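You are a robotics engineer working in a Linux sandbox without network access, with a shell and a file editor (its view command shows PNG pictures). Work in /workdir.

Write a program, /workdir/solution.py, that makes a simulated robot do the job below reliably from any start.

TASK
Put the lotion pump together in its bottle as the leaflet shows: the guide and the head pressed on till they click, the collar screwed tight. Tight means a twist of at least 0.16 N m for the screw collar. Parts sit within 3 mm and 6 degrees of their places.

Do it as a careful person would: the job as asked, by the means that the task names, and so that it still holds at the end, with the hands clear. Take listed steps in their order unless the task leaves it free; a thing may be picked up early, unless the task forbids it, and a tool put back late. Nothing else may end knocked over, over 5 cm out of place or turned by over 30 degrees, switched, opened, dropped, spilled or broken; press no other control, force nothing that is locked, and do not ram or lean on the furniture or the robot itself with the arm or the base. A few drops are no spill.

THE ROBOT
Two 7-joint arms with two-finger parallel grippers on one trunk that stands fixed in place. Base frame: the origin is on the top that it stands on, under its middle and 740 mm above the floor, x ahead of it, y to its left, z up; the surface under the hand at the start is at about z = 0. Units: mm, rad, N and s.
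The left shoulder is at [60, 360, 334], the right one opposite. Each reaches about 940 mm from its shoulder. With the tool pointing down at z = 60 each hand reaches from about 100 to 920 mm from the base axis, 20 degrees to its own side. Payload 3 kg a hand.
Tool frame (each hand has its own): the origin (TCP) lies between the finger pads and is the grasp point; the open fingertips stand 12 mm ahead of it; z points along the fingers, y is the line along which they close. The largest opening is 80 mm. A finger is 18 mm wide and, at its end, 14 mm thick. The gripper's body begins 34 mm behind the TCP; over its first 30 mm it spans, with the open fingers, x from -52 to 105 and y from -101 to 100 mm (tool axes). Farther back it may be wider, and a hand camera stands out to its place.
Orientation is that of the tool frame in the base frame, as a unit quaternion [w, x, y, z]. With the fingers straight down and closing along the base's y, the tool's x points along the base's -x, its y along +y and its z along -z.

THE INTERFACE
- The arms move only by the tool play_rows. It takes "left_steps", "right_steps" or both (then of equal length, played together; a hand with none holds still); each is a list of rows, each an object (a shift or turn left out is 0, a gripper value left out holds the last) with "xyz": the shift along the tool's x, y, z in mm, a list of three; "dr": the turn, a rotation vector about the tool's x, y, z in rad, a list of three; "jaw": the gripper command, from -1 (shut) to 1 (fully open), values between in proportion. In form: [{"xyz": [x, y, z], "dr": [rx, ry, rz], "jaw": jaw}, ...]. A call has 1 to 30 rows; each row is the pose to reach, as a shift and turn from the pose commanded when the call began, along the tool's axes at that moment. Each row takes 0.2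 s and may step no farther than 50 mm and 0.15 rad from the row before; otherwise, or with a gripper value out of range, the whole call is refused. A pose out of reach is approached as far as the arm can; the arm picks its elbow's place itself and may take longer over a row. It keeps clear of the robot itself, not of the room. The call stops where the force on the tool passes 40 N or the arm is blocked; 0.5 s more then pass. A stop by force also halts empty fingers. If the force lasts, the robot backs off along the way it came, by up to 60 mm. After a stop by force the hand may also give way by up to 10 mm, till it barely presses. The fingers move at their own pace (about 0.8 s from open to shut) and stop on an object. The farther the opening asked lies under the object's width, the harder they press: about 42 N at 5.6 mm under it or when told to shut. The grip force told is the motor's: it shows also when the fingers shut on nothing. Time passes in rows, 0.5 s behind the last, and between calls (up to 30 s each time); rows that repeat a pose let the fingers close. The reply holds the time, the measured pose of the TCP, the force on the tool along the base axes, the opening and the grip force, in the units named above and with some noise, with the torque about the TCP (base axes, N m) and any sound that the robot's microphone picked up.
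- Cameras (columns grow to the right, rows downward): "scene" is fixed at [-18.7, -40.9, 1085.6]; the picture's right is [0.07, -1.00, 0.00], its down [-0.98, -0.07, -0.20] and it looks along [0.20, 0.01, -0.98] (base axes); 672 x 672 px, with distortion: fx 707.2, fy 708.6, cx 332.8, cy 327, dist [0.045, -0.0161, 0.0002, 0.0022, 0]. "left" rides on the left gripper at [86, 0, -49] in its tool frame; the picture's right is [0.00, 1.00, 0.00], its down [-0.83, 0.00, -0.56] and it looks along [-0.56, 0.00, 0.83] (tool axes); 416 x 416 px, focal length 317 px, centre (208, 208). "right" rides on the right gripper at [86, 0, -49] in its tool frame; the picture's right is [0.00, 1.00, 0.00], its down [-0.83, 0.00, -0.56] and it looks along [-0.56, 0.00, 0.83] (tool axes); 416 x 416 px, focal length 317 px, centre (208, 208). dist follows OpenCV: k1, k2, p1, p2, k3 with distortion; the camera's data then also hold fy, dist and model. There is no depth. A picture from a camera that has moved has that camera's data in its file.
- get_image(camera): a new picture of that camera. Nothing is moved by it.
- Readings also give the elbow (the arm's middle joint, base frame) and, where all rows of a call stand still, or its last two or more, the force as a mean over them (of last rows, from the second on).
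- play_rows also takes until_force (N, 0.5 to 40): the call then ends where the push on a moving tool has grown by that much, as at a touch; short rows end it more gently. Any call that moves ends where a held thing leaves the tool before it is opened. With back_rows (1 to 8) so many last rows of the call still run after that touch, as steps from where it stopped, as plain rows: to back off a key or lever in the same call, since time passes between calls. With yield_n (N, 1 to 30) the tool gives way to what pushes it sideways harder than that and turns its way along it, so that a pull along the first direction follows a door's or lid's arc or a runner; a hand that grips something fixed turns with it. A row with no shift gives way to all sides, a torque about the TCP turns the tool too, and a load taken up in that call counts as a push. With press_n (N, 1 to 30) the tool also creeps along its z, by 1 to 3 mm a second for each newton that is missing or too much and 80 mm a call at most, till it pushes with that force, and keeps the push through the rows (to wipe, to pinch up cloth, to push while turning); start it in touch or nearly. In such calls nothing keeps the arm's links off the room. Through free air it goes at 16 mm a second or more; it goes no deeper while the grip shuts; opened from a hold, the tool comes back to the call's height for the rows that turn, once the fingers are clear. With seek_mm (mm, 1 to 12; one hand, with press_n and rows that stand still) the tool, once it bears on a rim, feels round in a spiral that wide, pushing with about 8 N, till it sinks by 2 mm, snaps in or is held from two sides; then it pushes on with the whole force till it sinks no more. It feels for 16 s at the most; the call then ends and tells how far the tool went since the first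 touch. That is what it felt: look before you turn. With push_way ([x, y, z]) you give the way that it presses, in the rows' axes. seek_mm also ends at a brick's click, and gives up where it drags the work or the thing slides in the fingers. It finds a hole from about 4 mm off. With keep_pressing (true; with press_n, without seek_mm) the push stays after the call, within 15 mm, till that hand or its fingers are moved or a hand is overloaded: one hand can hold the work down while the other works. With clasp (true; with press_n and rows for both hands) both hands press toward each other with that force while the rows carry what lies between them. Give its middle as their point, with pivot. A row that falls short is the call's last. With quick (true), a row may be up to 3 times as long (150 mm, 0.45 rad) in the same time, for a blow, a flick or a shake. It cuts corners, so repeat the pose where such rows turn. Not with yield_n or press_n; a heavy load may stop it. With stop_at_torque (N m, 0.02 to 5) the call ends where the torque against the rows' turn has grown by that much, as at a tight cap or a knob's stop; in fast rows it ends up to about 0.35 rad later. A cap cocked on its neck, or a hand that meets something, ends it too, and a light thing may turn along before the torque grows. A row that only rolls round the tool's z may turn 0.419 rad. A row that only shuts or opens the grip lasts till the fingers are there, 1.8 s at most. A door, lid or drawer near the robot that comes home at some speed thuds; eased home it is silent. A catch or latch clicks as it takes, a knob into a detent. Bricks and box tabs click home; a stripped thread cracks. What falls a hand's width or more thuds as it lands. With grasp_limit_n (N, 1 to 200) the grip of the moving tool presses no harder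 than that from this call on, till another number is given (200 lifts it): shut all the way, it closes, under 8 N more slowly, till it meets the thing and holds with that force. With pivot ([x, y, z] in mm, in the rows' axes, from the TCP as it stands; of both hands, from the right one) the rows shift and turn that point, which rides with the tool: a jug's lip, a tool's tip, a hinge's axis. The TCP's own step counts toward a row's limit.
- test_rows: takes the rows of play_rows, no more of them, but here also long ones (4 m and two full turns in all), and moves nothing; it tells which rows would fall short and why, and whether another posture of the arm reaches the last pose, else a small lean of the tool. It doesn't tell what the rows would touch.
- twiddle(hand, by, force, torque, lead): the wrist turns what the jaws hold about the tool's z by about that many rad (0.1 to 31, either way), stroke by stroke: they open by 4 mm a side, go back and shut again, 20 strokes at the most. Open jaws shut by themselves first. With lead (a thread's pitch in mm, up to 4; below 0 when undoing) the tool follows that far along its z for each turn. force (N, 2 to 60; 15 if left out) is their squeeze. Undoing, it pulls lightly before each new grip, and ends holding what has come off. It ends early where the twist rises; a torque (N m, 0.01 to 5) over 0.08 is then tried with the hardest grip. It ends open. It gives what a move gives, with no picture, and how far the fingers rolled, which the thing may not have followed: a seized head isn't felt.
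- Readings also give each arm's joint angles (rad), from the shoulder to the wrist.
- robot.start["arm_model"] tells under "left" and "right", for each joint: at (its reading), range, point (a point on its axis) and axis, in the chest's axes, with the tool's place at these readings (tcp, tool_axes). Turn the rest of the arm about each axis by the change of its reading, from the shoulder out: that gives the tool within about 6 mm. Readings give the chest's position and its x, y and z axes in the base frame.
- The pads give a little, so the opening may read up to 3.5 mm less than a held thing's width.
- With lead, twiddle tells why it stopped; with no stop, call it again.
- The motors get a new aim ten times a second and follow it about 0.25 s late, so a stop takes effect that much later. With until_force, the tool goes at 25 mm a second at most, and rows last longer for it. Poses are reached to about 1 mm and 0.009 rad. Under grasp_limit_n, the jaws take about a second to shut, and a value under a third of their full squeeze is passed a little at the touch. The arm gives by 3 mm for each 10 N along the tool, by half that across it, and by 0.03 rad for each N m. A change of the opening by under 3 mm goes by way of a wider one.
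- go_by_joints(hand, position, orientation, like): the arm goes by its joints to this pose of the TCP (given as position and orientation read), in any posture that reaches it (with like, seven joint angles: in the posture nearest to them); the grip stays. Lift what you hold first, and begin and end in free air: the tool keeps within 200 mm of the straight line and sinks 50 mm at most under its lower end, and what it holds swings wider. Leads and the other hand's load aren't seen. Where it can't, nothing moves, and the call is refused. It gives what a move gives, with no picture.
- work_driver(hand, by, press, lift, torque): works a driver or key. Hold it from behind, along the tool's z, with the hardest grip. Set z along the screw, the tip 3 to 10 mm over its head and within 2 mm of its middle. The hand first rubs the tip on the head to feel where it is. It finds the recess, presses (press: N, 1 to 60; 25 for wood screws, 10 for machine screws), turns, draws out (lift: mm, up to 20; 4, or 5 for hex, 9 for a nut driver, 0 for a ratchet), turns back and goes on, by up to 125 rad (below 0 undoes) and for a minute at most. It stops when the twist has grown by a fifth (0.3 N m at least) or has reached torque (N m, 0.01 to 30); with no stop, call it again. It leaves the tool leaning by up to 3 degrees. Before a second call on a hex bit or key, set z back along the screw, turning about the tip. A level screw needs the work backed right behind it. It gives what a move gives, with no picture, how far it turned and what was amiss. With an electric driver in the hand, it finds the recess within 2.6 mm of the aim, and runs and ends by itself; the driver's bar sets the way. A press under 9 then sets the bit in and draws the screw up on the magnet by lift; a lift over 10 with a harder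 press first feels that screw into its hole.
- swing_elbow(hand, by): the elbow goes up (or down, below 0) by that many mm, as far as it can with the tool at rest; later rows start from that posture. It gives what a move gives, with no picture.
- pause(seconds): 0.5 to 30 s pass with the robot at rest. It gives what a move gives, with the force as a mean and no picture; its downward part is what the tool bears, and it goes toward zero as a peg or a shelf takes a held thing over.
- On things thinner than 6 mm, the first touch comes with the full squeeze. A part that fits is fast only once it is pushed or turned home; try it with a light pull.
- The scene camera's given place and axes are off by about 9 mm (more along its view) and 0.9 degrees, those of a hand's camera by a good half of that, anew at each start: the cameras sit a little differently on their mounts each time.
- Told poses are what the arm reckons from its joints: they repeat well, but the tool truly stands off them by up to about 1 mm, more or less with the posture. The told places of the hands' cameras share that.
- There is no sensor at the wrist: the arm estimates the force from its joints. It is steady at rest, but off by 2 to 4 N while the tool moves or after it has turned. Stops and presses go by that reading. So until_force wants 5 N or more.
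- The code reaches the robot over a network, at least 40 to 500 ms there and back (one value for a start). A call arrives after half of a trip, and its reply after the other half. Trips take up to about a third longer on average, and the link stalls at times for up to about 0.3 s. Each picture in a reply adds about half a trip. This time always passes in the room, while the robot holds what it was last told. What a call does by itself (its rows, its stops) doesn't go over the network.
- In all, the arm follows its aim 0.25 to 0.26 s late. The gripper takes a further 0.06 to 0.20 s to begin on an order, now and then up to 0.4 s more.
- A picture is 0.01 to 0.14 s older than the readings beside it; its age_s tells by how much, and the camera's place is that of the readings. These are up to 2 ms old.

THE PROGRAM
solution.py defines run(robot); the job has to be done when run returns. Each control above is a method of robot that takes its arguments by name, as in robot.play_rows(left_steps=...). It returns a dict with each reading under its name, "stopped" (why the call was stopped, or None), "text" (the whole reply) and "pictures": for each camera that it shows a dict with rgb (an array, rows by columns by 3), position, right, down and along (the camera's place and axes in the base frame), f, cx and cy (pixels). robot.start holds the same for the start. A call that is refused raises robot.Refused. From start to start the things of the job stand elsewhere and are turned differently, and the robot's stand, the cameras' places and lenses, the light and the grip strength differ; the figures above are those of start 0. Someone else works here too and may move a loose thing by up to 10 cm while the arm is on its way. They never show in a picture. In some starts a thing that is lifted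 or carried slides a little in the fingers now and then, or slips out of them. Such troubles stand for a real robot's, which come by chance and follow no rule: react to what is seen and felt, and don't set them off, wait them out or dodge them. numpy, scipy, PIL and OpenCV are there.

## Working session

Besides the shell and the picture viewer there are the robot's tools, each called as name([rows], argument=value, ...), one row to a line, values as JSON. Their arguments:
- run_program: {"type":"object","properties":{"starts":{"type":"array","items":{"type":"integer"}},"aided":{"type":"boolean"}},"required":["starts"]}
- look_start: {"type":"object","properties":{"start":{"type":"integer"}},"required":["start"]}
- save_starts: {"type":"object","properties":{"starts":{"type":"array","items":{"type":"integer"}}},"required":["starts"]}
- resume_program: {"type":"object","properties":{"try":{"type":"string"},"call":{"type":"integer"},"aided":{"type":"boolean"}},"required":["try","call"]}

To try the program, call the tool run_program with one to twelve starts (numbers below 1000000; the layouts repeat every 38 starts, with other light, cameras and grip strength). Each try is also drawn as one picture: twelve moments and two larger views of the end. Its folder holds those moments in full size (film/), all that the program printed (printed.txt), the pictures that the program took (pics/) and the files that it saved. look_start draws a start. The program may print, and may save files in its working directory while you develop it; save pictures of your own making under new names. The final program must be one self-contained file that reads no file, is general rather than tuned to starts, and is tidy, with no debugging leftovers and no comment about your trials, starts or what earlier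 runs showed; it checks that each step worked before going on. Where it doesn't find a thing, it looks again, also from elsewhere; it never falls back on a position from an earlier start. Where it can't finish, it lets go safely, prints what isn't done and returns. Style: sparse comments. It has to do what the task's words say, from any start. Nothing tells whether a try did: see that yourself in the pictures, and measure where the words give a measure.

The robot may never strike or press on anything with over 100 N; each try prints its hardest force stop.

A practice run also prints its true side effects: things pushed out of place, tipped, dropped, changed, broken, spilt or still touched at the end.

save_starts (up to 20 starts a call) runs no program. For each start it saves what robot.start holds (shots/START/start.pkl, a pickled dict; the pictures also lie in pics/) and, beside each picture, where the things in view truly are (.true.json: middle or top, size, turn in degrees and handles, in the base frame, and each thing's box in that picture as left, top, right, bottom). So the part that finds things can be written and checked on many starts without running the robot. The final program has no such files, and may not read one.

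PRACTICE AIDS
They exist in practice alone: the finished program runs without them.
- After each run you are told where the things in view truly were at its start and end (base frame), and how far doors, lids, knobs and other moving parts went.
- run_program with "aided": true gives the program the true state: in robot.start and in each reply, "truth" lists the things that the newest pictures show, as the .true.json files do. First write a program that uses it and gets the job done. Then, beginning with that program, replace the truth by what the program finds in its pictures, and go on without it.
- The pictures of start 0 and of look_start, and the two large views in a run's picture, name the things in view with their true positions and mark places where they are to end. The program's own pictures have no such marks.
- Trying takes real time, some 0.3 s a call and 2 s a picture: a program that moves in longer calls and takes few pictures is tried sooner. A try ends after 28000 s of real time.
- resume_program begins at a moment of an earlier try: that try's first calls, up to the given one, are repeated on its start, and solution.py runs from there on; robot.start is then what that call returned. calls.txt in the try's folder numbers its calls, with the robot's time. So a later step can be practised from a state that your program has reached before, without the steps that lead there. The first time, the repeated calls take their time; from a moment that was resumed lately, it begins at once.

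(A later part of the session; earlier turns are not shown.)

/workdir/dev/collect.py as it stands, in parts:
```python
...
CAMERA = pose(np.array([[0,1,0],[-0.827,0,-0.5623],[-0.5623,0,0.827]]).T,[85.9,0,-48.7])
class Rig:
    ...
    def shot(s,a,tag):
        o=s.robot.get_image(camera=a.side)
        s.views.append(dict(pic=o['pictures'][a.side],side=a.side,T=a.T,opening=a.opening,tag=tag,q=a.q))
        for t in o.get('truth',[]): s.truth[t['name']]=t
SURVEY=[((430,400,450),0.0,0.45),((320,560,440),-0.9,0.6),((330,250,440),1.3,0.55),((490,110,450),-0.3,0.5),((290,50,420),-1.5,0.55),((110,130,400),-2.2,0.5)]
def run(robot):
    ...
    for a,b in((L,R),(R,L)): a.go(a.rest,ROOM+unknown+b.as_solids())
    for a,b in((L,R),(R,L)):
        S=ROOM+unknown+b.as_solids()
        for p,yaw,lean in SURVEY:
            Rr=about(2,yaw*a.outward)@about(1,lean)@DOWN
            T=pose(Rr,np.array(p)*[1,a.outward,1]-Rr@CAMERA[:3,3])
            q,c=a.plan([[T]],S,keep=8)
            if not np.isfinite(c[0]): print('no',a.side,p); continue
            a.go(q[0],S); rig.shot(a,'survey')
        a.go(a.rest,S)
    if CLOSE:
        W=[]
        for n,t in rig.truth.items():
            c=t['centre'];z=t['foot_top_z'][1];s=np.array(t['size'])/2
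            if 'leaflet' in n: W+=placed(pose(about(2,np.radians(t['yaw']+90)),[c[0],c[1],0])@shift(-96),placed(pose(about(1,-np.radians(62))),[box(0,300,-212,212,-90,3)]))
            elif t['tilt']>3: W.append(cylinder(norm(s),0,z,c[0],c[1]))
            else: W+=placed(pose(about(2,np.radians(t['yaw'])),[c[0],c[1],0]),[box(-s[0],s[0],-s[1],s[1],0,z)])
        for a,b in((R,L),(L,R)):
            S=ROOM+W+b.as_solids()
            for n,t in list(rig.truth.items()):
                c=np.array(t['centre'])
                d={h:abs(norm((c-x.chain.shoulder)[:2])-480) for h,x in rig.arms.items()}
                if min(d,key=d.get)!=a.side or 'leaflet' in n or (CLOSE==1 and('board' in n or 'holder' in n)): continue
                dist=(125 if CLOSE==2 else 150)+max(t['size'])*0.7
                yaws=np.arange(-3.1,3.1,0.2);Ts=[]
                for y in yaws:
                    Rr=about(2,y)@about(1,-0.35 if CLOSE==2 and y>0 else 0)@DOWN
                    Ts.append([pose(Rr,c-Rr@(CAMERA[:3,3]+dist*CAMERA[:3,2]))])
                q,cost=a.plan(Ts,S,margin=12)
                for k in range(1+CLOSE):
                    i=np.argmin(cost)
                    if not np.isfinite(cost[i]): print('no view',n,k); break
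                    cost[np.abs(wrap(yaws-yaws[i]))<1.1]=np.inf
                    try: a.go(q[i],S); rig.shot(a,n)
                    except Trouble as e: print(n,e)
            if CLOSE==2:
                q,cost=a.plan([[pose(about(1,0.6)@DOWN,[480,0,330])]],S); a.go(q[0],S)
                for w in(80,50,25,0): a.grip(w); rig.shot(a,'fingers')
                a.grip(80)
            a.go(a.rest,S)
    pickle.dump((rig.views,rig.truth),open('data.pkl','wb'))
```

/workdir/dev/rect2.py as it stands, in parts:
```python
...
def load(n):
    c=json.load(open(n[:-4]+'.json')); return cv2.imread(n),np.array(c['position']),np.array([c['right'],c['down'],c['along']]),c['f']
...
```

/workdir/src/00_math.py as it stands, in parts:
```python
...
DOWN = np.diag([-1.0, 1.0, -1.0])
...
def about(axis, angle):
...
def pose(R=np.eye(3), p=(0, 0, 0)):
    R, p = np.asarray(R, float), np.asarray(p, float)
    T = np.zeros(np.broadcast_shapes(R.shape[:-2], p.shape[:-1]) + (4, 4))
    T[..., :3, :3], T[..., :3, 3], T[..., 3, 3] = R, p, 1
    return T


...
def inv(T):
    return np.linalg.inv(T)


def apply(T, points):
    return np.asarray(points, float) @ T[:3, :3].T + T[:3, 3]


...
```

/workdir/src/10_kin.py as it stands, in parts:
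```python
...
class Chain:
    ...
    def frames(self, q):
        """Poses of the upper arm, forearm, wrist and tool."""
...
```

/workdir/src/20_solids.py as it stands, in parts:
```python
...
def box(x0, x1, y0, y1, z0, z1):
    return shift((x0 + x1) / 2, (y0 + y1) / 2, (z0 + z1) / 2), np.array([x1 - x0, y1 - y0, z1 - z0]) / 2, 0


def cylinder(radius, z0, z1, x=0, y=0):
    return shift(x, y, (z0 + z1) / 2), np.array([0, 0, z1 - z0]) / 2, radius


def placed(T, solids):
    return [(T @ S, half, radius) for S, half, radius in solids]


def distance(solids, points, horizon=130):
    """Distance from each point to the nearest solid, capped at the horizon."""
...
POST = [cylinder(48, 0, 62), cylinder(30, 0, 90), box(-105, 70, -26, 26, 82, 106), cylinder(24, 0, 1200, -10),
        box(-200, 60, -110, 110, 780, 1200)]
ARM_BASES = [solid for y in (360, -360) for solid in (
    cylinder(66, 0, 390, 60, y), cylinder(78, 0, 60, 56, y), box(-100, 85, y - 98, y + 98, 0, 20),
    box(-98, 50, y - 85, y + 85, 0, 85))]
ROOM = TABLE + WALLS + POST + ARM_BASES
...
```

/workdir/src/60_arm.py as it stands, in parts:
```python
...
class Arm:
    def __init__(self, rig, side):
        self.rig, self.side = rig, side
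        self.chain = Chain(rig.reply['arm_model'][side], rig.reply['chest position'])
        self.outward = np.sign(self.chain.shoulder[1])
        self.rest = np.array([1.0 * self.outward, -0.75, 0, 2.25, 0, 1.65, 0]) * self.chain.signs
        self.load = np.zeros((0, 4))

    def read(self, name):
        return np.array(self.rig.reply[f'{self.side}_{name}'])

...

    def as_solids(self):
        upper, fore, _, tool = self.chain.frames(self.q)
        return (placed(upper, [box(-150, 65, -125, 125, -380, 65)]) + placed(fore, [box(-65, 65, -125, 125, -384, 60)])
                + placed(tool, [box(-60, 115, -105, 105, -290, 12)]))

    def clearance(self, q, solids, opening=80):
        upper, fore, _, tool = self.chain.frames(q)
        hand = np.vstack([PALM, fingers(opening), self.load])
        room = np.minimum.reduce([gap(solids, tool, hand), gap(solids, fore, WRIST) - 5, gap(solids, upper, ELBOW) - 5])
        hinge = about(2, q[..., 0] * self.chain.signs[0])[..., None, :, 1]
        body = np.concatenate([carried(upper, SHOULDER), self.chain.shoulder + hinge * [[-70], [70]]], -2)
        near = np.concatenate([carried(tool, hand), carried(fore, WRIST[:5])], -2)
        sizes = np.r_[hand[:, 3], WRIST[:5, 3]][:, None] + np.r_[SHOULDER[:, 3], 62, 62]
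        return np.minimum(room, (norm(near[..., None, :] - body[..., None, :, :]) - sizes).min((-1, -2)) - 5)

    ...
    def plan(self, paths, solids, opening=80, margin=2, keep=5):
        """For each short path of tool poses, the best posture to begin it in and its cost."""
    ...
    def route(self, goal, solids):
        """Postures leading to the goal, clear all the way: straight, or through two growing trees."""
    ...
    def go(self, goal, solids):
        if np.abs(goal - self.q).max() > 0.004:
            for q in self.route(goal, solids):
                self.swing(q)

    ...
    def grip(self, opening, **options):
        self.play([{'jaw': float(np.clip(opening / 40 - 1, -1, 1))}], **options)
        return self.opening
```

run_program(starts=[0], aided=true)

```text
start 0: the program ran to its end; ended at 34 s after 83 calls; force stops 0; side effects: none; picture: runs/008_start0/film.png
truly, at the start (base frame, mm): bottle holder middle [309.0, -31.0, 19.0], turned -40.0 degrees; oblong lotion bottle middle [301.0, 110.0, 76.0], turned -169.0 degrees; pump barrel middle [182.0, 214.0, 52.0], turned 93.0 degrees; dip tube middle [311.0, 345.0, 38.0], turned 99.0 degrees; steel valve ball middle [136.0, 48.0, 6.0], turned 30.0 degrees; pump spring middle [207.0, -281.0, 29.0], turned 167.0 degrees; pump plunger middle [151.0, -223.0, 31.0], turned -21.0 degrees; stem guide middle [388.0, -299.0, 18.0], turned 179.0 degrees; screw collar middle [528.0, 164.0, 11.0], turned -147.0 degrees; pump head middle [312.0, -235.0, 21.0], turned -34.0 degrees; lotion pump leaflet middle [552.0, -275.0, 133.0], turned -85.0 degrees; small pump parts board middle [295.0, -220.0, 11.0], turned -90.0 degrees
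truly, at the end (base frame, mm): bottle holder middle [309.0, -31.0, 19.0], turned -40.0 degrees; oblong lotion bottle middle [301.0, 110.0, 76.0], turned -169.0 degrees; pump barrel middle [182.0, 214.0, 52.0], turned 93.0 degrees; dip tube middle [311.0, 345.0, 38.0], turned 99.0 degrees; steel valve ball middle [136.0, 48.0, 6.0], turned 30.0 degrees; pump spring middle [207.0, -281.0, 29.0], turned 167.0 degrees; pump plunger middle [151.0, -223.0, 31.0], turned -21.0 degrees; stem guide middle [388.0, -299.0, 18.0], turned 179.0 degrees; screw collar middle [528.0, 164.0, 11.0], turned -147.0 degrees; pump head middle [312.0, -235.0, 21.0], turned -34.0 degrees; small pump parts board middle [295.0, -220.0, 11.0], turned -90.0 degrees; large pump parts board middle [291.0, 193.0, 20.0], turned -88.0 degrees; lotion pump leaflet middle [552.0, -275.0, 133.0], turned -85.0 degrees
```

```bash
cd /workdir; d=$(ls -d runs/*start0 | tail -1); sed "s/the arm would meet the robot's body; sh/BODY/" $d/o.txt
```

```text
0 0 post+x [136.   0.  15.] 10 post [-7, -8, -17, 7] base 82 self 50.0 all -17.0 q4 2.76  BODY
0 0 post-y [  44. -110.   15.] 17 post [-13, -1, -19, 13] base 60 self 50.0 all -19.0 q4 3.08  BODY
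0 0 postL [ 73. 130.  15.] 14 post [15, 33, 1, 48] base 44 self 50.0 all -42.0 q4 2.38  BODY
0 0 own [ 220. -265.   15.] 15 post [82, 82, 82, 82] base 22 self 26.0 all -30.0 q4 3.23  BODY
0 0 other [157. 209.  15.] 12 post [82, 82, 82, 82] base 19 self 50.0 all 20.0 q4 2.07  BODY
0 0 post+x [ 93.   0. 150.] 16 post [82, 79, 38, -35] base 82 self 50.0 all -35.0 q4 2.84  BODY
0 0 post-y [  99. -110.  150.] 10 post [82, 82, 49, 65] base 82 self 31.0 all 20.0 q4 3.17  joint 2, 4 at its end (1 is at the shou
0 0 postL [ 49. 130. 150.] 17 post [82, 74, 59, 27] base 59 self 50.0 all -52.0 q4 2.43  BODY
0 0 own [ 275. -232.  150.] 8 post [82, 82, 82, 82] base 82 self 41.0 all 29.0 q4 3.19  joint 4 at its end (1 is at the shoulde
0 0 other [161. 201. 150.] 11 post [82, 82, 82, 82] base 35 self 50.0 all 35.0 q4 2.14  the arm would meet the other arm; short
0 0 post+x [ 43.   0. 400.] 23 post [82, 82, 82, -32] base 82 self 50.0 all -33.0 q4 2.48  BODY
0 0 post-y [ -50. -110.  400.] 29 post [82, 82, 82, 0] base 82 self 50.0 all 1.0 q4 2.64  BODY
0 0 postL [ 98. 130. 400.] 11 post [82, 82, 82, 70] base 80 self 50.0 all -31.0 q4 2.13  the arm would meet the other arm; short
0 0 own [ 118. -325.  400.] 28 post [82, 82, 82, 82] base -2 self -1.0 all -2.0 q4 2.85  joint 2 at its end (1 is at the shoulde
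0 0 other [169. 187. 400.] 9 post [82, 82, 82, 82] base 69 self 50.0 all 6.0 q4 1.9  the arm would meet the other arm; short
1.57 0 post+x [136.   0.  15.] 10 post [-12, 0, -24, 16] base 82 self 50.0 all -24.0 q4 2.76  BODY
1.57 0 post-y [ -50. -110.   15.] 29 post [17, 32, 21, 10] base 51 self 50.0 all 11.0 q4 3.0 every row is in reach
1.57 0 postL [ 49. 130.  15.] 17 post [-1, 9, -8, 23] base 82 self 50.0 all -55.0 q4 2.38  BODY
1.57 0 own [ 220. -265.   15.] 15 post [82, 82, 82, 82] base 22 self 16.0 all -34.0 q4 3.22  BODY
1.57 0 other [141. 237.  15.] 16 post [82, 82, 82, 82] base 16 self 50.0 all 11.0 q4 1.97  the arm would meet the other arm; short
1.57 0 post+x [ 93.   0. 150.] 16 post [76, 49, 32, -26] base 82 self 50.0 all -26.0 q4 2.85  BODY
1.57 0 post-y [  99. -110.  150.] 10 post [82, 82, 81, 66] base 74 self 42.0 all 30.0 q4 3.18  joint 2, 4 at its end (1 is at the shou
1.57 0 postL [ 49. 130. 150.] 17 post [82, 82, 82, 23] base 82 self 50.0 all -55.0 q4 2.43  BODY
1.57 0 own [ 275. -232.  150.] 8 post [82, 82, 82, 82] base 82 self 30.0 all 19.0 q4 3.18  joint 2, 4 at its end (1 is at the shou
1.57 0 other [161. 201. 150.] 11 post [82, 82, 82, 82] base 66 self 50.0 all 31.0 q4 2.15  the arm would meet the other arm; short
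1.57 0 post+x [ 36.   0. 400.] 24 post [82, 82, 82, -41] base 82 self 50.0 all -41.0 q4 2.48  BODY
1.57 0 post-y [ -50. -110.  400.] 29 post [82, 82, 82, 10] base 82 self 50.0 all 11.0 q4 2.65 every row is in reach
1.57 0 postL [ 98. 130. 400.] 11 post [82, 82, 82, 68] base 82 self 50.0 all -26.0 q4 2.13  the arm would meet the other arm; short
1.57 0 own [ 126. -321.  400.] 27 post [82, 82, 82, 82] base -2 self 15.0 all -2.0 q4 2.85  BODY
1.57 0 other [169. 187. 400.] 9 post [82, 82, 82, 82] base 82 self 50.0 all 6.0 q4 1.9  the arm would meet the other arm; short
3.1 0 post+x [79.  0. 15.] 18 post [-10, -14, -20, 1] base 82 self 50.0 all -25.0 q4 2.77  BODY
3.1 0 post-y [  52. -110.   15.] 16 post [-8, 9, -18, 10] base 60 self 47.0 all -19.0 q4 3.07  BODY
3.1 0 postL [ 49. 130.  15.] 17 post [-6, 11, 1, 24] base 40 self 50.0 all -53.0 q4 2.38  BODY
3.1 0 own [ 189. -284.   15.] 19 post [82, 82, 82, 82] base 22 self -6.0 all -76.0 q4 3.27  BODY
3.1 0 other [157. 209.  15.] 12 post [82, 82, 82, 82] base 19 self 50.0 all 15.0 q4 2.07  BODY
3.1 0 post+x [ 43.   0. 150.] 23 post [76, 52, 35, -34] base 82 self 50.0 all -34.0 q4 2.85  BODY
3.1 0 post-y [ 115. -110.  150.] 8 post [82, 82, 58, 47] base 82 self 48.0 all 39.0 q4 3.17  joint 2, 4 at its end (1 is at the shou
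3.1 0 postL [ 49. 130. 150.] 17 post [82, 73, 59, 24] base 59 self 50.0 all -55.0 q4 2.43  BODY
3.1 0 own [ 275. -232.  150.] 8 post [82, 82, 82, 82] base 82 self 25.0 all 14.0 q4 3.17  joint 2, 4 at its end (1 is at the shou
3.1 0 other [161. 201. 150.] 11 post [82, 82, 82, 82] base 27 self 50.0 all 28.0 q4 2.15  the arm would meet the other arm; short
3.1 0 post+x [  0.   0. 400.] 29 post [82, 82, 82, -62] base 82 self 50.0 all -62.0 q4 2.48 every row is in reach
3.1 0 post-y [ -50. -110.  400.] 29 post [82, 82, 82, -2] base 82 self 50.0 all -3.0 q4 2.66 every row is in reach
3.1 0 postL [ 98. 130. 400.] 11 post [82, 82, 82, 67] base 80 self 50.0 all -27.0 q4 2.13  the arm would meet the other arm; short
3.1 0 own [ 126. -321.  400.] 27 post [82, 82, 82, 82] base -2 self -3.0 all -3.0 q4 2.85  BODY
3.1 0 other [169. 187. 400.] 9 post [82, 82, 82, 82] base 71 self 50.0 all 6.0 q4 1.9  the arm would meet the other arm; short
1.57 -0.6 post+x [143.   0.  15.] 9 post [-5, 12, 1, 28] base 82 self 50.0 all -5.0 q4 2.66  BODY
1.57 -0.6 post-y [ 115. -110.   15.] 8 post [66, 82, 73, 82] base 7 self 40.0 all 8.0 q4 2.97  BODY
1.57 -0.6 postL [ 65. 130.  15.] 15 post [-2, 15, -12, 3] base 82 self 50.0 all -83.0 q4 2.26  BODY
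1.57 -0.6 own [ 251. -246.   15.] 11 post [82, 82, 82, 82] base 37 self 23.0 all 13.0 q4 3.0  BODY
1.57 -0.6 other [129. 259.  15.] 19 post [82, 82, 82, 82] base -9 self 50.0 all -15.0 q4 1.81  BODY
1.57 -0.6 post+x [ 86.   0. 150.] 17 post [73, 45, 29, -18] base 82 self 50.0 all -23.0 q4 2.72  BODY
1.57 -0.6 post-y [ 154. -110.  150.] 3 post [82, 82, 82, 82] base 29 self 7.0 all 7.0 q4 3.08  BODY
1.57 -0.6 postL [ 24. 130. 150.] 20 post [65, 37, 21, -36] base 82 self 50.0 all -61.0 q4 2.29  BODY
1.57 -0.6 own [ 314. -209.  150.] 3 post [82, 82, 82, 82] base 82 self -19.0 all -19.0 q4 3.1  joint 4 at its end (1 is at the shoulde
1.57 -0.6 other [141. 237. 150.] 16 post [82, 82, 82, 82] base 46 self 50.0 all -38.0 q4 2.14  the arm would meet the other arm; short
1.57 -0.6 post+x [ 29.   0. 400.] 25 post [82, 82, 82, -22] base 82 self 50.0 all -23.0 q4 2.86  BODY
1.57 -0.6 post-y [ -50. -110.  400.] 29 post [82, 82, 82, 71] base 82 self 48.0 all 48.0 q4 2.96 every row is in reach
1.57 -0.6 postL [-42. 130. 400.] 28 post [82, 82, 82, -38] base 82 self 50.0 all -38.0 q4 2.53  BODY
1.57 -0.6 own [ 149. -307.  400.] 24 post [82, 82, 82, 82] base -2 self 7.0 all -3.0 q4 2.96  BODY
1.57 -0.6 other [145. 230. 400.] 15 post [82, 82, 82, 82] base 54 self 50.0 all -30.0 q4 2.26  the arm would meet the other arm; short
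3.1 -0.7 post+x [36.  0. 15.] 24 post [-3, -8, -29, 7] base 82 self 50.0 all -30.0 q4 2.59  BODY
3.1 -0.7 post-y [  29. -110.   15.] 19 post [-3, 14, -2, 29] base 51 self 50.0 all -4.0 q4 2.86  BODY
3.1 -0.7 postL [ 24. 130.  15.] 20 post [-5, 12, 0, 26] base 35 self 50.0 all -5.0 q4 2.23  BODY
3.1 -0.7 own [ 157. -302.   15.] 23 post [82, 82, 82, 82] base 6 self 15.0 all 7.0 q4 3.03  BODY
3.1 -0.7 other [141. 237.  15.] 16 post [82, 82, 82, 82] base 22 self 50.0 all 19.0 q4 1.76  BODY
3.1 -0.7 post+x [  0.   0. 150.] 29 post [73, 46, 29, -28] base 82 self 50.0 all -28.0 q4 2.76  BODY
3.1 -0.7 post-y [  -3. -110.  150.] 23 post [73, 52, 42, 0] base 78 self 5.0 all -6.0 q4 3.1  joint 4 at its end (1 is at the shoulde
3.1 -0.7 postL [-50. 130. 150.] 29 post [82, 76, 58, 0] base 71 self 50.0 all -34.0 q4 2.36 every row is in reach
3.1 -0.7 own [ 173. -293.  150.] 21 post [82, 82, 82, 82] base 31 self 36.0 all 32.0 q4 3.11  BODY
3.1 -0.7 other [149. 223. 150.] 14 post [82, 82, 82, 82] base 44 self 50.0 all 44.0 q4 1.89  the arm would meet the other arm; short
3.1 -0.7 post+x [  0.   0. 400.] 29 post [82, 82, 82, -28] base 82 self 50.0 all -28.0 q4 2.54 every row is in reach
3.1 -0.7 post-y [ -50. -110.  400.] 29 post [82, 82, 82, -17] base 82 self 50.0 all -17.0 q4 2.8 every row is in reach
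3.1 -0.7 postL [ 40. 130. 400.] 18 post [82, 82, 82, 40] base 72 self 50.0 all 19.0 q4 2.15  the arm would meet the other arm; short
3.1 -0.7 own [ 110. -330.  400.] 29 post [82, 82, 82, 82] base -4 self -6.0 all -6.0 q4 2.77 every row is in reach
3.1 -0.7 other [161. 201. 400.] 11 post [82, 82, 82, 82] base 71 self 50.0 all 50.0 q4 1.75  the arm would meet the other arm; short
```

```bash
cd /workdir; python3 - <<'E'
import re
s=open('src/60_arm.py').read()
s=s.replace("np.array([1.0 * self.outward, -0.75, 0, 2.25, 0, 1.65, 0]) * self.chain.signs","np.array([-0.4 * self.outward, -0.7, 0.9 * self.outward, 2.1, 0, 1.5, 0]) * self.chain.signs")
a=s.index("    def as_solids"); b=s.index("    def clearance")
s=s[:a]+'''    def as_solids(self):
        upper, fore, _, tool = self.chain.frames(self.q)
        hinge = pose(about(2, self.q[0] * self.chain.signs[0]) @ about(0, np.pi / 2), self.chain.shoulder)
        return ([cylinder(100, 130, 390, *self.chain.shoulder[:2])] + placed(hinge, [cylinder(100, -165, 165)])
                + placed(upper, [cylinder(105, -316, 0, -82.5), box(-110, 90, -140, 140, -90, 90)])
                + placed(fore, [box(-90, 90, -150, 150, -384, 90)]) + placed(tool, [box(-90, 140, -135, 135, -320, 40)]))

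'''+s[b:]
open('src/60_arm.py','w').write(s)
s=open('src/20_solids.py').read()
a=s.index("ARM_BASES ="); b=s.index("ROOM =")
s=s[:a]+'''ARM_BASES = [solid for y in (360, -360) for solid in (
    cylinder(70, 0, 390, 60, y), cylinder(88, 0, 150, 56, y), box(-110, 85, y - 108, y + 108, 0, 110))]
'''+s[b:]
open('src/20_solids.py','w').write(s)
s=open('dev/collect.py').read()
s=re.sub(r"SURVEY=.*","SURVEY=[((330,520,470),0.9,0.62),((450,400,470),0.0,0.55),((500,120,470),-0.2,0.5),((320,270,450),0.9,0.6),((290,50,430),-1.3,0.55),((140,140,440),-1.6,0.75),((200,60,420),-0.6,0.95)]",s)
open('dev/collect.py','w').write(s)
E
cat > dev/cover.py <<'E'
for f in 'src/00_math.py src/10_kin.py src/20_solids.py src/60_arm.py dev/collect.py'.split(): exec(open(f).read())
class Rb: start=pickle.load(open('shots/0/start.pkl','rb'))
rig=Rig(Rb); L,R=rig.arms.values()
for a in (L,R): rig.reply[a.side+'_joint angles']=a.rest; print([f[:3,3].round() for f in a.chain.frames(a.rest)])
unknown=[box(-100,800,-850,850,0,160),box(480,800,-700,200,0,275)]
X=np.stack(np.meshgrid(np.arange(660,-61,-40),np.arange(700,-701,-20),[10],indexing='ij'),-1)[:,:,0];N=np.zeros(X.shape[:2],int)
for a,b in((L,R),(R,L)):
    S=ROOM+unknown+b.as_solids()
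    for p,yaw,lean in SURVEY:
        Rr=about(2,yaw*a.outward)@about(1,lean)@DOWN
        T=pose(Rr,np.array(p)*[1,a.outward,1]-Rr@CAMERA[:3,3])
        q,c=a.plan([[T]],S,keep=8)
        if a is L: print(p,q[0].round(2),c,a.clearance(q[0],S),len(a.route(q[0],S)) if c[0]<9 else 0)
        if c[0]>9: continue
        rig.reply[a.side+'_joint angles']=q[0]
        C=T@CAMERA;c=apply(inv(C),X);u=c[...,:2]/c[...,2:]*317
        ray=X[...,None,:]+(C[:3,3]-X)[...,None,:]*np.linspace(0,.8,30)[:,None]
        N+=(np.abs(u).max(-1)<195)&~((u[...,1]>90)&(np.abs(u[...,0])>110))&(distance(POST+ARM_BASES,ray).min(-1)>0)
    rig.reply[a.side+'_joint angles']=a.rest
for x,r in zip(X[:,0,0],N): print('%4d'%x,''.join(map(str,r)))
E
python3 dev/cover.py
```

```text
[array([-66., 483., 609.]), array([284., 653., 664.]), array([284., 653., 664.]), array([407., 590., 487.])]
[array([ -66., -484.,  609.]), array([ 284., -653.,  664.]), array([ 284., -653.,  664.]), array([ 407., -590.,  487.])]
(330, 520, 470) [-0.2  -0.25 -0.43  2.17  0.08  1.79  0.31] [0.15728755] 50.0 1
(450, 400, 470) [ 1.48 -0.03 -1.54  1.9  -0.06  1.8  -0.05] [0.55064206] 48.55120849609375 1
(500, 120, 470) [ 0.82  0.35 -0.49  1.46  0.23  1.87  0.13] [0.22611755] 8.53369140625 2
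(320, 270, 450) [-0.07 -0.58 -0.03  2.55  0.41  1.61  0.73] [0.23241624] 50.0 2
(290, 50, 430) [ 1.58 -0.02 -0.53  2.03 -0.14  1.67 -0.23] [0.2992198] 50.0 1
(140, 140, 440) [ 2.35 -0.62 -0.84  2.42 -0.34  1.95  0.19] [0.36061132] 20.853965759277344 1
(200, 60, 420) [ 1.62 -0.04 -0.68  2.18  0.27  1.89  0.31] [0.21714936] 50.0 1
 660 00000001111111112222222211111112222222221111111222222221111111110000000
 620 00000001111112112222222211222222222222222222211222222221121111110000000
 580 01222211111122233322222233433322222222222333433222222333222111111222210
 540 02222222212222334443222333444433334443333444433322234443322221222222220
 500 12222222222233344444443444565544334443344556544434444444333222222222221
 460 12222222223333344445555545566655555455555666554555554444333332222222221
 420 12222222233444455556655556656655556665555665665555665555444433222222221
 380 12222223333444555555666677777767666666676777777666655555544433332222221
 340 11222222333444555555666677777666666666666677777666655555544433322222211
 300 11222222223444444444466777767676666666667676777766444444444432222222211
 260 11222222223344444445566776666566789898766566667766554444444332222222211
 220 11222222224444444555556766666555577677555566666765555544444442222222211
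 180 11111111123333344444445444444555676667655544444454444444333332111111111
 140 11111111112123330004433444444555466666455544444433440003332121111111111
 100 01111111111111000000033344445554456665445554444333000000011111111111110
  60 00001111111100000000000344444335556665553344444300000000000111111110000
  20 00000011111100000000000334433344300000344333443300000000000111111000000
 -20 00000000011100000000000333222222100000122222233300000000000111000000000
 -60 00000000000100000000000222222222210001222222222200000000000100000000000
```

```bash
cd /workdir; python3 - <<'E'
s=open('dev/collect.py').read()
s=s.replace("-0.35 if CLOSE==2 and y>0 else 0)","0.1)")
s=s.replace("""            a.go(q[0],S); rig.shot(a,'survey')
        a.go(a.rest,S)""","""            a.go(q[0],S); rig.shot(a,'survey')
        a.grip(25); rig.shot(a,'fingers'); a.grip(80)
        a.go(a.rest,S)""")
s=s.replace("margin=12)","margin=12,keep=8)").replace("((500,120,470),-0.2,0.5)","((485,120,470),-0.2,0.45)")
s=s.replace("print(n,e)","print(n,e,a.side,a.q,q[i].round(2))")
s=s.replace("tag=tag,","tag=tag,truth=o.get('truth'),")
open('dev/collect.py','w').write(s)
E
(cat src/00_math.py src/10_kin.py src/20_solids.py src/60_arm.py dev/collect.py; echo CLOSE=1) > solution.py
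```

```text
(no output)
```

run_program(starts=[0,1,2,3,4,5,6,7,8,9,10,11], aided=true)

```text
start 0: the program ran to its end; ended at 128 s after 80 calls; force stops 0; side effects: none; picture: runs/009_start0/film.png
truly, at the start (base frame, mm): bottle holder middle [309.0, -31.0, 19.0], turned -40.0 degrees; oblong lotion bottle middle [301.0, 110.0, 76.0], turned -169.0 degrees; pump barrel middle [182.0, 214.0, 52.0], turned 93.0 degrees; dip tube middle [311.0, 345.0, 38.0], turned 99.0 degrees; steel valve ball middle [136.0, 48.0, 6.0], turned 30.0 degrees; pump spring middle [207.0, -281.0, 29.0], turned 167.0 degrees; pump plunger middle [151.0, -223.0, 31.0], turned -21.0 degrees; stem guide middle [388.0, -299.0, 18.0], turned 179.0 degrees; screw collar middle [528.0, 164.0, 11.0], turned -147.0 degrees; pump head middle [312.0, -235.0, 21.0], turned -34.0 degrees; lotion pump leaflet middle [552.0, -275.0, 133.0], turned -85.0 degrees; small pump parts board middle [295.0, -220.0, 11.0], turned -90.0 degrees
truly, at the end (base frame, mm): bottle holder middle [309.0, -31.0, 19.0], turned -40.0 degrees; oblong lotion bottle middle [301.0, 110.0, 76.0], turned -169.0 degrees; pump barrel middle [182.0, 214.0, 52.0], turned 93.0 degrees; dip tube middle [311.0, 345.0, 38.0], turned 99.0 degrees; steel valve ball middle [136.0, 48.0, 6.0], turned 30.0 degrees; pump spring middle [207.0, -281.0, 29.0], turned 167.0 degrees; pump plunger middle [151.0, -223.0, 31.0], turned -21.0 degrees; stem guide middle [388.0, -299.0, 18.0], turned 179.0 degrees; screw collar middle [528.0, 164.0, 11.0], turned -147.0 degrees; pump head middle [312.0, -235.0, 21.0], turned -34.0 degrees
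no view pump barrel 1
no view dip tube 1
no view pump spring 0
no view pump plunger 0

start 1: the program ran to its end; ended at 159 s after 95 calls; force stops 0; side effects: none; picture: runs/009_start1/film.png
truly, at the start (base frame, mm): bottle holder middle [260.0, -20.0, 19.0], turned -90.0 degrees; oblong lotion bottle middle [517.0, 231.0, 27.0], turned -73.0 degrees; pump barrel middle [136.0, -40.0, 43.0], turned 75.0 degrees; dip tube middle [230.0, 199.0, 47.0], turned -74.0 degrees; steel valve ball middle [161.0, -221.0, 6.0], turned -165.0 degrees; pump spring middle [468.0, 2.0, 20.0], turned 20.0 degrees; stem guide middle [209.0, -234.0, 18.0], turned -141.0 degrees; screw collar middle [170.0, 198.0, 17.0], turned -158.0 degrees; pump head middle [309.0, -138.0, 21.0], turned 170.0 degrees; lotion pump leaflet middle [552.0, -301.0, 133.0], turned -102.0 degrees; large pump parts board middle [293.0, 196.0, 20.0], turned -99.0 degrees
truly, at the end (base frame, mm): bottle holder middle [260.0, -20.0, 19.0], turned -90.0 degrees; oblong lotion bottle middle [517.0, 231.0, 27.0], turned -73.0 degrees; pump barrel middle [136.0, -40.0, 43.0], turned 75.0 degrees; dip tube middle [230.0, 199.0, 47.0], turned -74.0 degrees; steel valve ball middle [161.0, -221.0, 6.0], turned -165.0 degrees; pump spring middle [468.0, 2.0, 20.0], turned 20.0 degrees; pump plunger middle [129.0, -117.0, 31.0], turned -46.0 degrees; stem guide middle [209.0, -234.0, 18.0], turned -141.0 degrees; screw collar middle [170.0, 198.0, 17.0], turned -158.0 degrees; pump head middle [309.0, -138.0, 21.0], turned 170.0 degrees
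no view steel valve ball 0

start 2: the program ran to its end; ended at 122 s after 88 calls; force stops 0; side effects: none; picture: runs/009_start2/film.png
truly, at the start (base frame, mm): bottle holder middle [260.0, -120.0, 19.0], turned -90.0 degrees; oblong lotion bottle middle [364.0, 207.0, 72.0], turned 123.0 degrees; pump barrel middle [222.0, 275.0, 43.0], turned -83.0 degrees; dip tube middle [450.0, 53.0, 38.0], turned 79.0 degrees; steel valve ball middle [284.0, -455.0, 6.0], turned 73.0 degrees; pump spring middle [315.0, -368.0, 29.0], turned -86.0 degrees; pump plunger middle [398.0, -307.0, 40.0], turned -150.0 degrees; stem guide middle [420.0, -419.0, 12.0], turned -151.0 degrees; screw collar middle [146.0, -79.0, 11.0], turned 60.0 degrees; pump head middle [387.0, -108.0, 12.0], turned -23.0 degrees; lotion pump leaflet middle [562.0, -376.0, 133.0], turned -99.0 degrees; small pump parts board middle [311.0, -331.0, 11.0], turned -88.0 degrees; large pump parts board middle [296.0, 69.0, 20.0], turned -92.0 degrees
truly, at the end (base frame, mm): bottle holder middle [260.0, -120.0, 19.0], turned -90.0 degrees; oblong lotion bottle middle [364.0, 207.0, 72.0], turned 123.0 degrees; pump barrel middle [222.0, 275.0, 43.0], turned -83.0 degrees; dip tube middle [450.0, 53.0, 38.0], turned 79.0 degrees; steel valve ball middle [284.0, -455.0, 6.0], turned 73.0 degrees; pump spring middle [315.0, -368.0, 29.0], turned -86.0 degrees; pump plunger middle [398.0, -307.0, 40.0], turned -150.0 degrees; stem guide middle [420.0, -419.0, 12.0], turned -151.0 degrees; screw collar middle [146.0, -79.0, 11.0], turned 60.0 degrees; pump head middle [387.0, -108.0, 12.0], turned -23.0 degrees
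no view pump barrel 1

start 3: the program ran to its end; ended at 142 s after 96 calls; force stops 0; side effects: none; picture: runs/009_start3/film.png
truly, at the start (base frame, mm): bottle holder middle [235.0, -11.0, 19.0], turned 101.0 degrees; oblong lotion bottle middle [183.0, 145.0, 76.0], turned 166.0 degrees; pump barrel middle [229.0, 249.0, 52.0], turned -22.0 degrees; dip tube middle [302.0, 214.0, 47.0], turned 11.0 degrees; steel valve ball middle [301.0, -137.0, 15.0], turned -134.0 degrees; pump spring middle [93.0, 46.0, 20.0], turned 4.0 degrees; pump plunger middle [279.0, -242.0, 40.0], turned -83.0 degrees; stem guide middle [490.0, -39.0, 9.0], turned 153.0 degrees; screw collar middle [505.0, 226.0, 11.0], turned 4.0 degrees; pump head middle [420.0, 17.0, 12.0], turned -114.0 degrees; lotion pump leaflet middle [573.0, -294.0, 133.0], turned -92.0 degrees; large pump parts board middle [287.0, 199.0, 20.0], turned -95.0 degrees; small pump parts board middle [300.0, -219.0, 11.0], turned -88.0 degrees
truly, at the end (base frame, mm): bottle holder middle [235.0, -11.0, 19.0], turned 101.0 degrees; oblong lotion bottle middle [183.0, 145.0, 76.0], turned 166.0 degrees; pump barrel middle [229.0, 249.0, 52.0], turned -22.0 degrees; dip tube middle [302.0, 214.0, 47.0], turned 11.0 degrees; steel valve ball middle [301.0, -137.0, 15.0], turned -134.0 degrees; pump spring middle [93.0, 46.0, 20.0], turned 4.0 degrees; pump plunger middle [279.0, -242.0, 40.0], turned -83.0 degrees; stem guide middle [490.0, -39.0, 9.0], turned 153.0 degrees; screw collar middle [505.0, 226.0, 11.0], turned 4.0 degrees; pump head middle [420.0, 17.0, 12.0], turned -114.0 degrees
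pump spring no clear way for the arm right [ 1.049  0.429  0.127  1.913 -0.169  0.874 -0.82 ] [-0.02  0.38  1.4   2.64 -0.92  0.61 -1.01]

start 4: the program ran to its end; ended at 138 s after 73 calls; force stops 0; side effects: none; picture: runs/009_start4/film.png
truly, at the start (base frame, mm): bottle holder middle [211.0, -8.0, 19.0], turned -89.0 degrees; oblong lotion bottle middle [318.0, 326.0, 75.0], turned -73.0 degrees; pump barrel middle [106.0, 133.0, 43.0], turned -111.0 degrees; dip tube middle [364.0, 56.0, 38.0], turned -56.0 degrees; steel valve ball middle [219.0, -277.0, 15.0], turned 90.0 degrees; pump spring middle [157.0, -267.0, 29.0], turned -4.0 degrees; pump plunger middle [151.0, -181.0, 40.0], turned -68.0 degrees; stem guide middle [8.0, -104.0, 9.0], turned 130.0 degrees; screw collar middle [439.0, -5.0, 11.0], turned 157.0 degrees; pump head middle [220.0, -207.0, 21.0], turned 61.0 degrees; lotion pump leaflet middle [494.0, -283.0, 133.0], turned -99.0 degrees; small pump parts board middle [245.0, -220.0, 11.0], turned -90.0 degrees; large pump parts board middle [268.0, 211.0, 20.0], turned -84.0 degrees
truly, at the end (base frame, mm): bottle holder middle [211.0, -8.0, 19.0], turned -89.0 degrees; oblong lotion bottle middle [318.0, 326.0, 75.0], turned -73.0 degrees; pump barrel middle [106.0, 133.0, 43.0], turned -111.0 degrees; dip tube middle [364.0, 56.0, 38.0], turned -56.0 degrees; steel valve ball middle [219.0, -277.0, 15.0], turned 90.0 degrees; pump spring middle [157.0, -267.0, 29.0], turned -4.0 degrees; pump plunger middle [151.0, -181.0, 40.0], turned -68.0 degrees; stem guide middle [8.0, -104.0, 9.0], turned 130.0 degrees; screw collar middle [439.0, -5.0, 11.0], turned 157.0 degrees; pump head middle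 [220.0, -207.0, 21.0], turned 61.0 degrees
no view pump barrel 0
no view steel valve ball 1
no view pump spring 0
no view pump plunger 0
no view stem guide 0

start 5: the program ran to its end; ended at 95 s after 70 calls; force stops 0; side effects: none; picture: runs/009_start5/film.png
truly, at the start (base frame, mm): bottle holder middle [199.0, 193.0, 19.0], turned -165.0 degrees; oblong lotion bottle middle [466.0, 397.0, 72.0], turned 13.0 degrees; pump barrel middle [227.0, 480.0, 52.0], turned 65.0 degrees; dip tube middle [485.0, 315.0, 38.0], turned -22.0 degrees; steel valve ball middle [441.0, -34.0, 6.0], turned 86.0 degrees; pump spring middle [316.0, 212.0, 20.0], turned -81.0 degrees; pump plunger middle [331.0, -71.0, 40.0], turned 143.0 degrees; stem guide middle [169.0, -172.0, 9.0], turned 47.0 degrees; screw collar middle [48.0, 175.0, 11.0], turned 10.0 degrees; pump head middle [226.0, 40.0, 21.0], turned -37.0 degrees; lotion pump leaflet middle [545.0, -55.0, 133.0], turned -86.0 degrees; small pump parts board middle [307.0, -14.0, 11.0], turned -89.0 degrees; large pump parts board middle [323.0, 411.0, 20.0], turned -85.0 degrees
truly, at the end (base frame, mm): bottle holder middle [199.0, 193.0, 19.0], turned -165.0 degrees; oblong lotion bottle middle [466.0, 397.0, 72.0], turned 13.0 degrees; pump barrel middle [227.0, 480.0, 52.0], turned 65.0 degrees; dip tube middle [485.0, 315.0, 38.0], turned -22.0 degrees; steel valve ball middle [441.0, -34.0, 6.0], turned 86.0 degrees; pump spring middle [316.0, 212.0, 20.0], turned -81.0 degrees; pump plunger middle [331.0, -71.0, 40.0], turned 143.0 degrees; stem guide middle [169.0, -172.0, 9.0], turned 47.0 degrees; screw collar middle [48.0, 175.0, 11.0], turned 10.0 degrees; pump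 head middle [226.0, 40.0, 21.0], turned -37.0 degrees
no view steel valve ball 0
no view screw collar 0
no view pump barrel 0
no view dip tube 0

start 6: the program ran to its end; ended at 120 s after 84 calls; force stops 0; side effects: none; picture: runs/009_start6/film.png
truly, at the start (base frame, mm): bottle holder middle [223.0, -112.0, 19.0], turned -91.0 degrees; oblong lotion bottle middle [407.0, -120.0, 27.0], turned 175.0 degrees; pump barrel middle [406.0, 248.0, 43.0], turned 29.0 degrees; dip tube middle [196.0, 139.0, 47.0], turned -137.0 degrees; steel valve ball middle [392.0, -330.0, 15.0], turned 135.0 degrees; pump spring middle [116.0, -244.0, 20.0], turned -54.0 degrees; pump plunger middle [490.0, -116.0, 31.0], turned 115.0 degrees; stem guide middle [337.0, -151.0, 12.0], turned 157.0 degrees; screw collar middle [127.0, 156.0, 11.0], turned -94.0 degrees; pump head middle [230.0, -426.0, 12.0], turned 75.0 degrees; lotion pump leaflet middle [551.0, -372.0, 133.0], turned -84.0 degrees; small pump parts board middle [295.0, -320.0, 11.0], turned -90.0 degrees; large pump parts board middle [305.0, 90.0, 20.0], turned -90.0 degrees
truly, at the end (base frame, mm): bottle holder middle [223.0, -112.0, 19.0], turned -91.0 degrees; oblong lotion bottle middle [407.0, -120.0, 27.0], turned 175.0 degrees; pump barrel middle [406.0, 248.0, 43.0], turned 29.0 degrees; dip tube middle [196.0, 139.0, 47.0], turned -137.0 degrees; steel valve ball middle [392.0, -330.0, 15.0], turned 135.0 degrees; pump spring middle [116.0, -244.0, 20.0], turned -54.0 degrees; pump plunger middle [490.0, -116.0, 31.0], turned 115.0 degrees; stem guide middle [337.0, -151.0, 12.0], turned 157.0 degrees; screw collar middle [127.0, 156.0, 11.0], turned -94.0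 degrees; pump head middle [230.0, -426.0, 12.0], turned 75.0 degrees
no view screw collar 0
no view pump spring 0

start 7: the program ran to its end; ended at 119 s after 89 calls; force stops 0; side effects: none; picture: runs/009_start7/film.png
truly, at the start (base frame, mm): bottle holder middle [215.0, 32.0, 19.0], turned -92.0 degrees; oblong lotion bottle middle [303.0, 256.0, 76.0], turned -42.0 degrees; pump barrel middle [405.0, 187.0, 43.0], turned -142.0 degrees; dip tube middle [91.0, -40.0, 38.0], turned -103.0 degrees; steel valve ball middle [319.0, 106.0, 6.0], turned -94.0 degrees; pump spring middle [371.0, -174.0, 20.0], turned -35.0 degrees; pump plunger middle [430.0, 89.0, 31.0], turned 142.0 degrees; stem guide middle [90.0, 65.0, 9.0], turned 76.0 degrees; screw collar middle [157.0, 198.0, 20.0], turned -116.0 degrees; pump head middle [211.0, -153.0, 21.0], turned -174.0 degrees; lotion pump leaflet middle [513.0, -243.0, 133.0], turned -91.0 degrees; large pump parts board middle [258.0, 261.0, 20.0], turned -94.0 degrees
truly, at the end (base frame, mm): bottle holder middle [167.0, 23.0, 19.0], turned -90.0 degrees; oblong lotion bottle middle [303.0, 256.0, 76.0], turned -42.0 degrees; pump barrel middle [405.0, 187.0, 43.0], turned -142.0 degrees; dip tube middle [91.0, -40.0, 38.0], turned -103.0 degrees; steel valve ball middle [319.0, 106.0, 6.0], turned -94.0 degrees; pump spring middle [371.0, -174.0, 20.0], turned -35.0 degrees; pump plunger middle [430.0, 89.0, 31.0], turned 142.0 degrees; stem guide middle [90.0, 65.0, 9.0], turned 76.0 degrees; screw collar middle [157.0, 198.0, 20.0], turned -116.0 degrees; pump head middle [211.0, -153.0, 21.0], turned -174.0 degrees
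no view stem guide 1
no view screw collar 0

start 8: the program ran to its end; ended at 128 s after 90 calls; force stops 0; side effects: none; picture: runs/009_start8/film.png
truly, at the start (base frame, mm): bottle holder middle [331.0, 98.0, 19.0], turned 167.0 degrees; oblong lotion bottle middle [132.0, 66.0, 67.0], turned 110.0 degrees; pump barrel middle [299.0, 374.0, 52.0], turned -151.0 degrees; dip tube middle [577.0, 227.0, 38.0], turned 127.0 degrees; steel valve ball middle [447.0, 134.0, 6.0], turned 53.0 degrees; pump spring middle [263.0, -221.0, 9.0], turned 179.0 degrees; pump plunger middle [113.0, -20.0, 31.0], turned -42.0 degrees; stem guide middle [214.0, -173.0, 18.0], turned -177.0 degrees; screw collar middle [514.0, 348.0, 11.0], turned 108.0 degrees; pump head middle [100.0, -158.0, 12.0], turned -121.0 degrees; lotion pump leaflet middle [570.0, -199.0, 133.0], turned -84.0 degrees; small pump parts board middle [298.0, -111.0, 11.0], turned -92.0 degrees; large pump parts board middle [305.0, 290.0, 20.0], turned -90.0 degrees
truly, at the end (base frame, mm): bottle holder middle [331.0, 98.0, 19.0], turned 167.0 degrees; oblong lotion bottle middle [132.0, 66.0, 67.0], turned 110.0 degrees; pump barrel middle [299.0, 374.0, 52.0], turned -151.0 degrees; dip tube middle [577.0, 227.0, 38.0], turned 127.0 degrees; steel valve ball middle [447.0, 134.0, 6.0], turned 53.0 degrees; pump spring middle [263.0, -221.0, 9.0], turned 179.0 degrees; pump plunger middle [113.0, -20.0, 31.0], turned -42.0 degrees; stem guide middle [214.0, -173.0, 18.0], turned -177.0 degrees; screw collar middle [514.0, 348.0, 11.0], turned 108.0 degrees; pump head middle [100.0, -158.0, 12.0], turned -121.0 degrees
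no view pump barrel 0
no view pump head 0

start 9: the program ran to its end; ended at 162 s after 92 calls; force stops 4, the hardest at 41 N; side effects: none; picture: runs/009_start9/film.png
truly, at the start (base frame, mm): bottle holder middle [255.0, -21.0, 19.0], turned -86.0 degrees; oblong lotion bottle middle [432.0, 35.0, 27.0], turned -168.0 degrees; pump barrel middle [223.0, 184.0, 52.0], turned -166.0 degrees; dip tube middle [404.0, 309.0, 47.0], turned 48.0 degrees; steel valve ball middle [181.0, -210.0, 6.0], turned -158.0 degrees; pump spring middle [272.0, -227.0, 29.0], turned 46.0 degrees; pump plunger middle [391.0, -301.0, 40.0], turned 14.0 degrees; stem guide middle [319.0, -290.0, 18.0], turned 131.0 degrees; screw collar middle [79.0, 198.0, 11.0], turned 27.0 degrees; pump head middle [376.0, -34.0, 12.0], turned 121.0 degrees; lotion pump leaflet middle [544.0, -262.0, 133.0], turned -91.0 degrees; large pump parts board middle [315.0, 207.0, 20.0], turned -79.0 degrees; small pump parts board middle [295.0, -220.0, 11.0], turned -90.0 degrees
truly, at the end (base frame, mm): bottle holder middle [255.0, -21.0, 19.0], turned -86.0 degrees; oblong lotion bottle middle [432.0, 35.0, 27.0], turned -168.0 degrees; pump barrel middle [223.0, 184.0, 52.0], turned -166.0 degrees; dip tube middle [404.0, 309.0, 47.0], turned 48.0 degrees; steel valve ball middle [181.0, -210.0, 6.0], turned -158.0 degrees; pump spring middle [272.0, -227.0, 29.0], turned 46.0 degrees; pump plunger middle [391.0, -301.0, 40.0], turned 14.0 degrees; stem guide middle [319.0, -290.0, 18.0], turned 131.0 degrees; screw collar middle [79.0, 198.0, 11.0], turned 27.0 degrees; pump head middle [376.0, -34.0, 12.0], turned 121.0 degrees
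no view screw collar 0
steel valve ball a move was stopped (stopped (left hand): the arm was blocked (hand on something outside); the commanded pose is now the measured one) left [-1.951 -0.824 -0.063  1.297 -1.157  0.155  0.234] [-2.76 -0.85 -2.15  2.01 -0.85  0.84  1.75]
pump spring a move was stopped (stopped (left hand): the force on the tool passed its limit at 40 N (the readings are from after the stop); the commanded pose is now the measured one) left [-1.175 -0.518 -0.009  1.21  -0.853  0.351 -0.005] [ 0.93  0.54  0.31  1.88 -0.13  0.82  0.79]
pump spring a move was stopped (stopped (left hand): the force on the tool passed its limit at 40 N (the readings are from after the stop); the commanded pose is now the measured one) left [-1.115 -0.513 -0.024  1.216 -0.819  0.356 -0.061] [ 0.93  0.55  0.32  1.86 -0.28  0.86 -0.29]
pump head a move was stopped (stopped (left hand): the force on the tool passed its limit at 40 N (the readings are from after the stop); the commanded pose is now the measured one) left [-1.091 -0.511 -0.026  1.225 -0.803  0.365 -0.079] [ 0.36  0.24  0.52  2.36 -0.17  0.67  0.31]
pump head a move was stopped (stopped (left hand): the force on the tool passed its limit at 41 N (the readings are from after the stop); the commanded pose is now the measured one) left [-1.021 -0.497 -0.014  1.278 -0.768  0.377 -0.122] [ 0.41  0.24  0.46  2.36 -0.33  0.64 -0.77]

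start 10: the program ran to its end; ended at 145 s after 95 calls; force stops 0; side effects: none; picture: runs/009_start10/film.png
truly, at the start (base frame, mm): bottle holder middle [158.0, 29.0, 19.0], turned 178.0 degrees; oblong lotion bottle middle [386.0, 101.0, 67.0], turned -9.0 degrees; pump barrel middle [491.0, 264.0, 43.0], turned -44.0 degrees; dip tube middle [431.0, 206.0, 38.0], turned -54.0 degrees; steel valve ball middle [315.0, -213.0, 15.0], turned 160.0 degrees; pump spring middle [292.0, -278.0, 20.0], turned -68.0 degrees; pump plunger middle [245.0, -171.0, 40.0], turned 170.0 degrees; stem guide middle [360.0, -162.0, 13.0], turned 88.0 degrees; screw collar middle [304.0, 333.0, 20.0], turned 56.0 degrees; pump head middle [341.0, -49.0, 12.0], turned -62.0 degrees; lotion pump leaflet middle [500.0, -219.0, 133.0], turned -87.0 degrees; large pump parts board middle [238.0, 261.0, 20.0], turned -88.0 degrees
truly, at the end (base frame, mm): bottle holder middle [158.0, 29.0, 19.0], turned 178.0 degrees; oblong lotion bottle middle [386.0, 101.0, 67.0], turned -9.0 degrees; pump barrel middle [491.0, 264.0, 43.0], turned -44.0 degrees; steel valve ball middle [315.0, -213.0, 15.0], turned 160.0 degrees; pump spring middle [292.0, -278.0, 20.0], turned -68.0 degrees; pump plunger middle [245.0, -171.0, 40.0], turned 170.0 degrees; stem guide middle [360.0, -162.0, 13.0], turned 88.0 degrees; screw collar middle [304.0, 333.0, 20.0], turned 56.0 degrees; pump head middle [341.0, -49.0, 12.0], turned -62.0 degrees

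start 11: the program ran to its end; ended at 134 s after 90 calls; force stops 0; side effects: none; picture: runs/009_start11/film.png
truly, at the start (base frame, mm): bottle holder middle [326.0, -14.0, 19.0], turned 76.0 degrees; oblong lotion bottle middle [479.0, 288.0, 67.0], turned 166.0 degrees; pump barrel middle [219.0, 195.0, 52.0], turned 58.0 degrees; dip tube middle [317.0, 326.0, 38.0], turned 63.0 degrees; steel valve ball middle [354.0, -330.0, 6.0], turned 161.0 degrees; pump spring middle [198.0, 25.0, 20.0], turned 74.0 degrees; pump plunger middle [184.0, -14.0, 31.0], turned 84.0 degrees; stem guide middle [407.0, -320.0, 9.0], turned 56.0 degrees; screw collar middle [118.0, -5.0, 11.0], turned 13.0 degrees; pump head middle [303.0, -177.0, 21.0], turned -34.0 degrees; lotion pump leaflet middle [553.0, -300.0, 133.0], turned -90.0 degrees; large pump parts board middle [305.0, 190.0, 20.0], turned -90.0 degrees; small pump parts board middle [295.0, -220.0, 11.0], turned -90.0 degrees
truly, at the end (base frame, mm): bottle holder middle [326.0, -14.0, 19.0], turned 76.0 degrees; oblong lotion bottle middle [479.0, 288.0, 67.0], turned 166.0 degrees; pump barrel middle [219.0, 195.0, 52.0], turned 58.0 degrees; dip tube middle [317.0, 326.0, 38.0], turned 63.0 degrees; steel valve ball middle [354.0, -330.0, 6.0], turned 161.0 degrees; pump spring middle [198.0, 25.0, 20.0], turned 74.0 degrees; pump plunger middle [184.0, -14.0, 31.0], turned 84.0 degrees; stem guide middle [407.0, -320.0, 9.0], turned 56.0 degrees; screw collar middle [118.0, -5.0, 11.0], turned 13.0 degrees; pump head middle [303.0, -177.0, 21.0], turned -34.0 degrees
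steel valve ball it found no way there; nothing moved right [ 1.326 -0.445 -1.405  2.834 -0.857  0.672  0.222] [ 1.42 -0.42 -1.56  2.89 -1.    0.58  0.31]
no view dip tube 0
```

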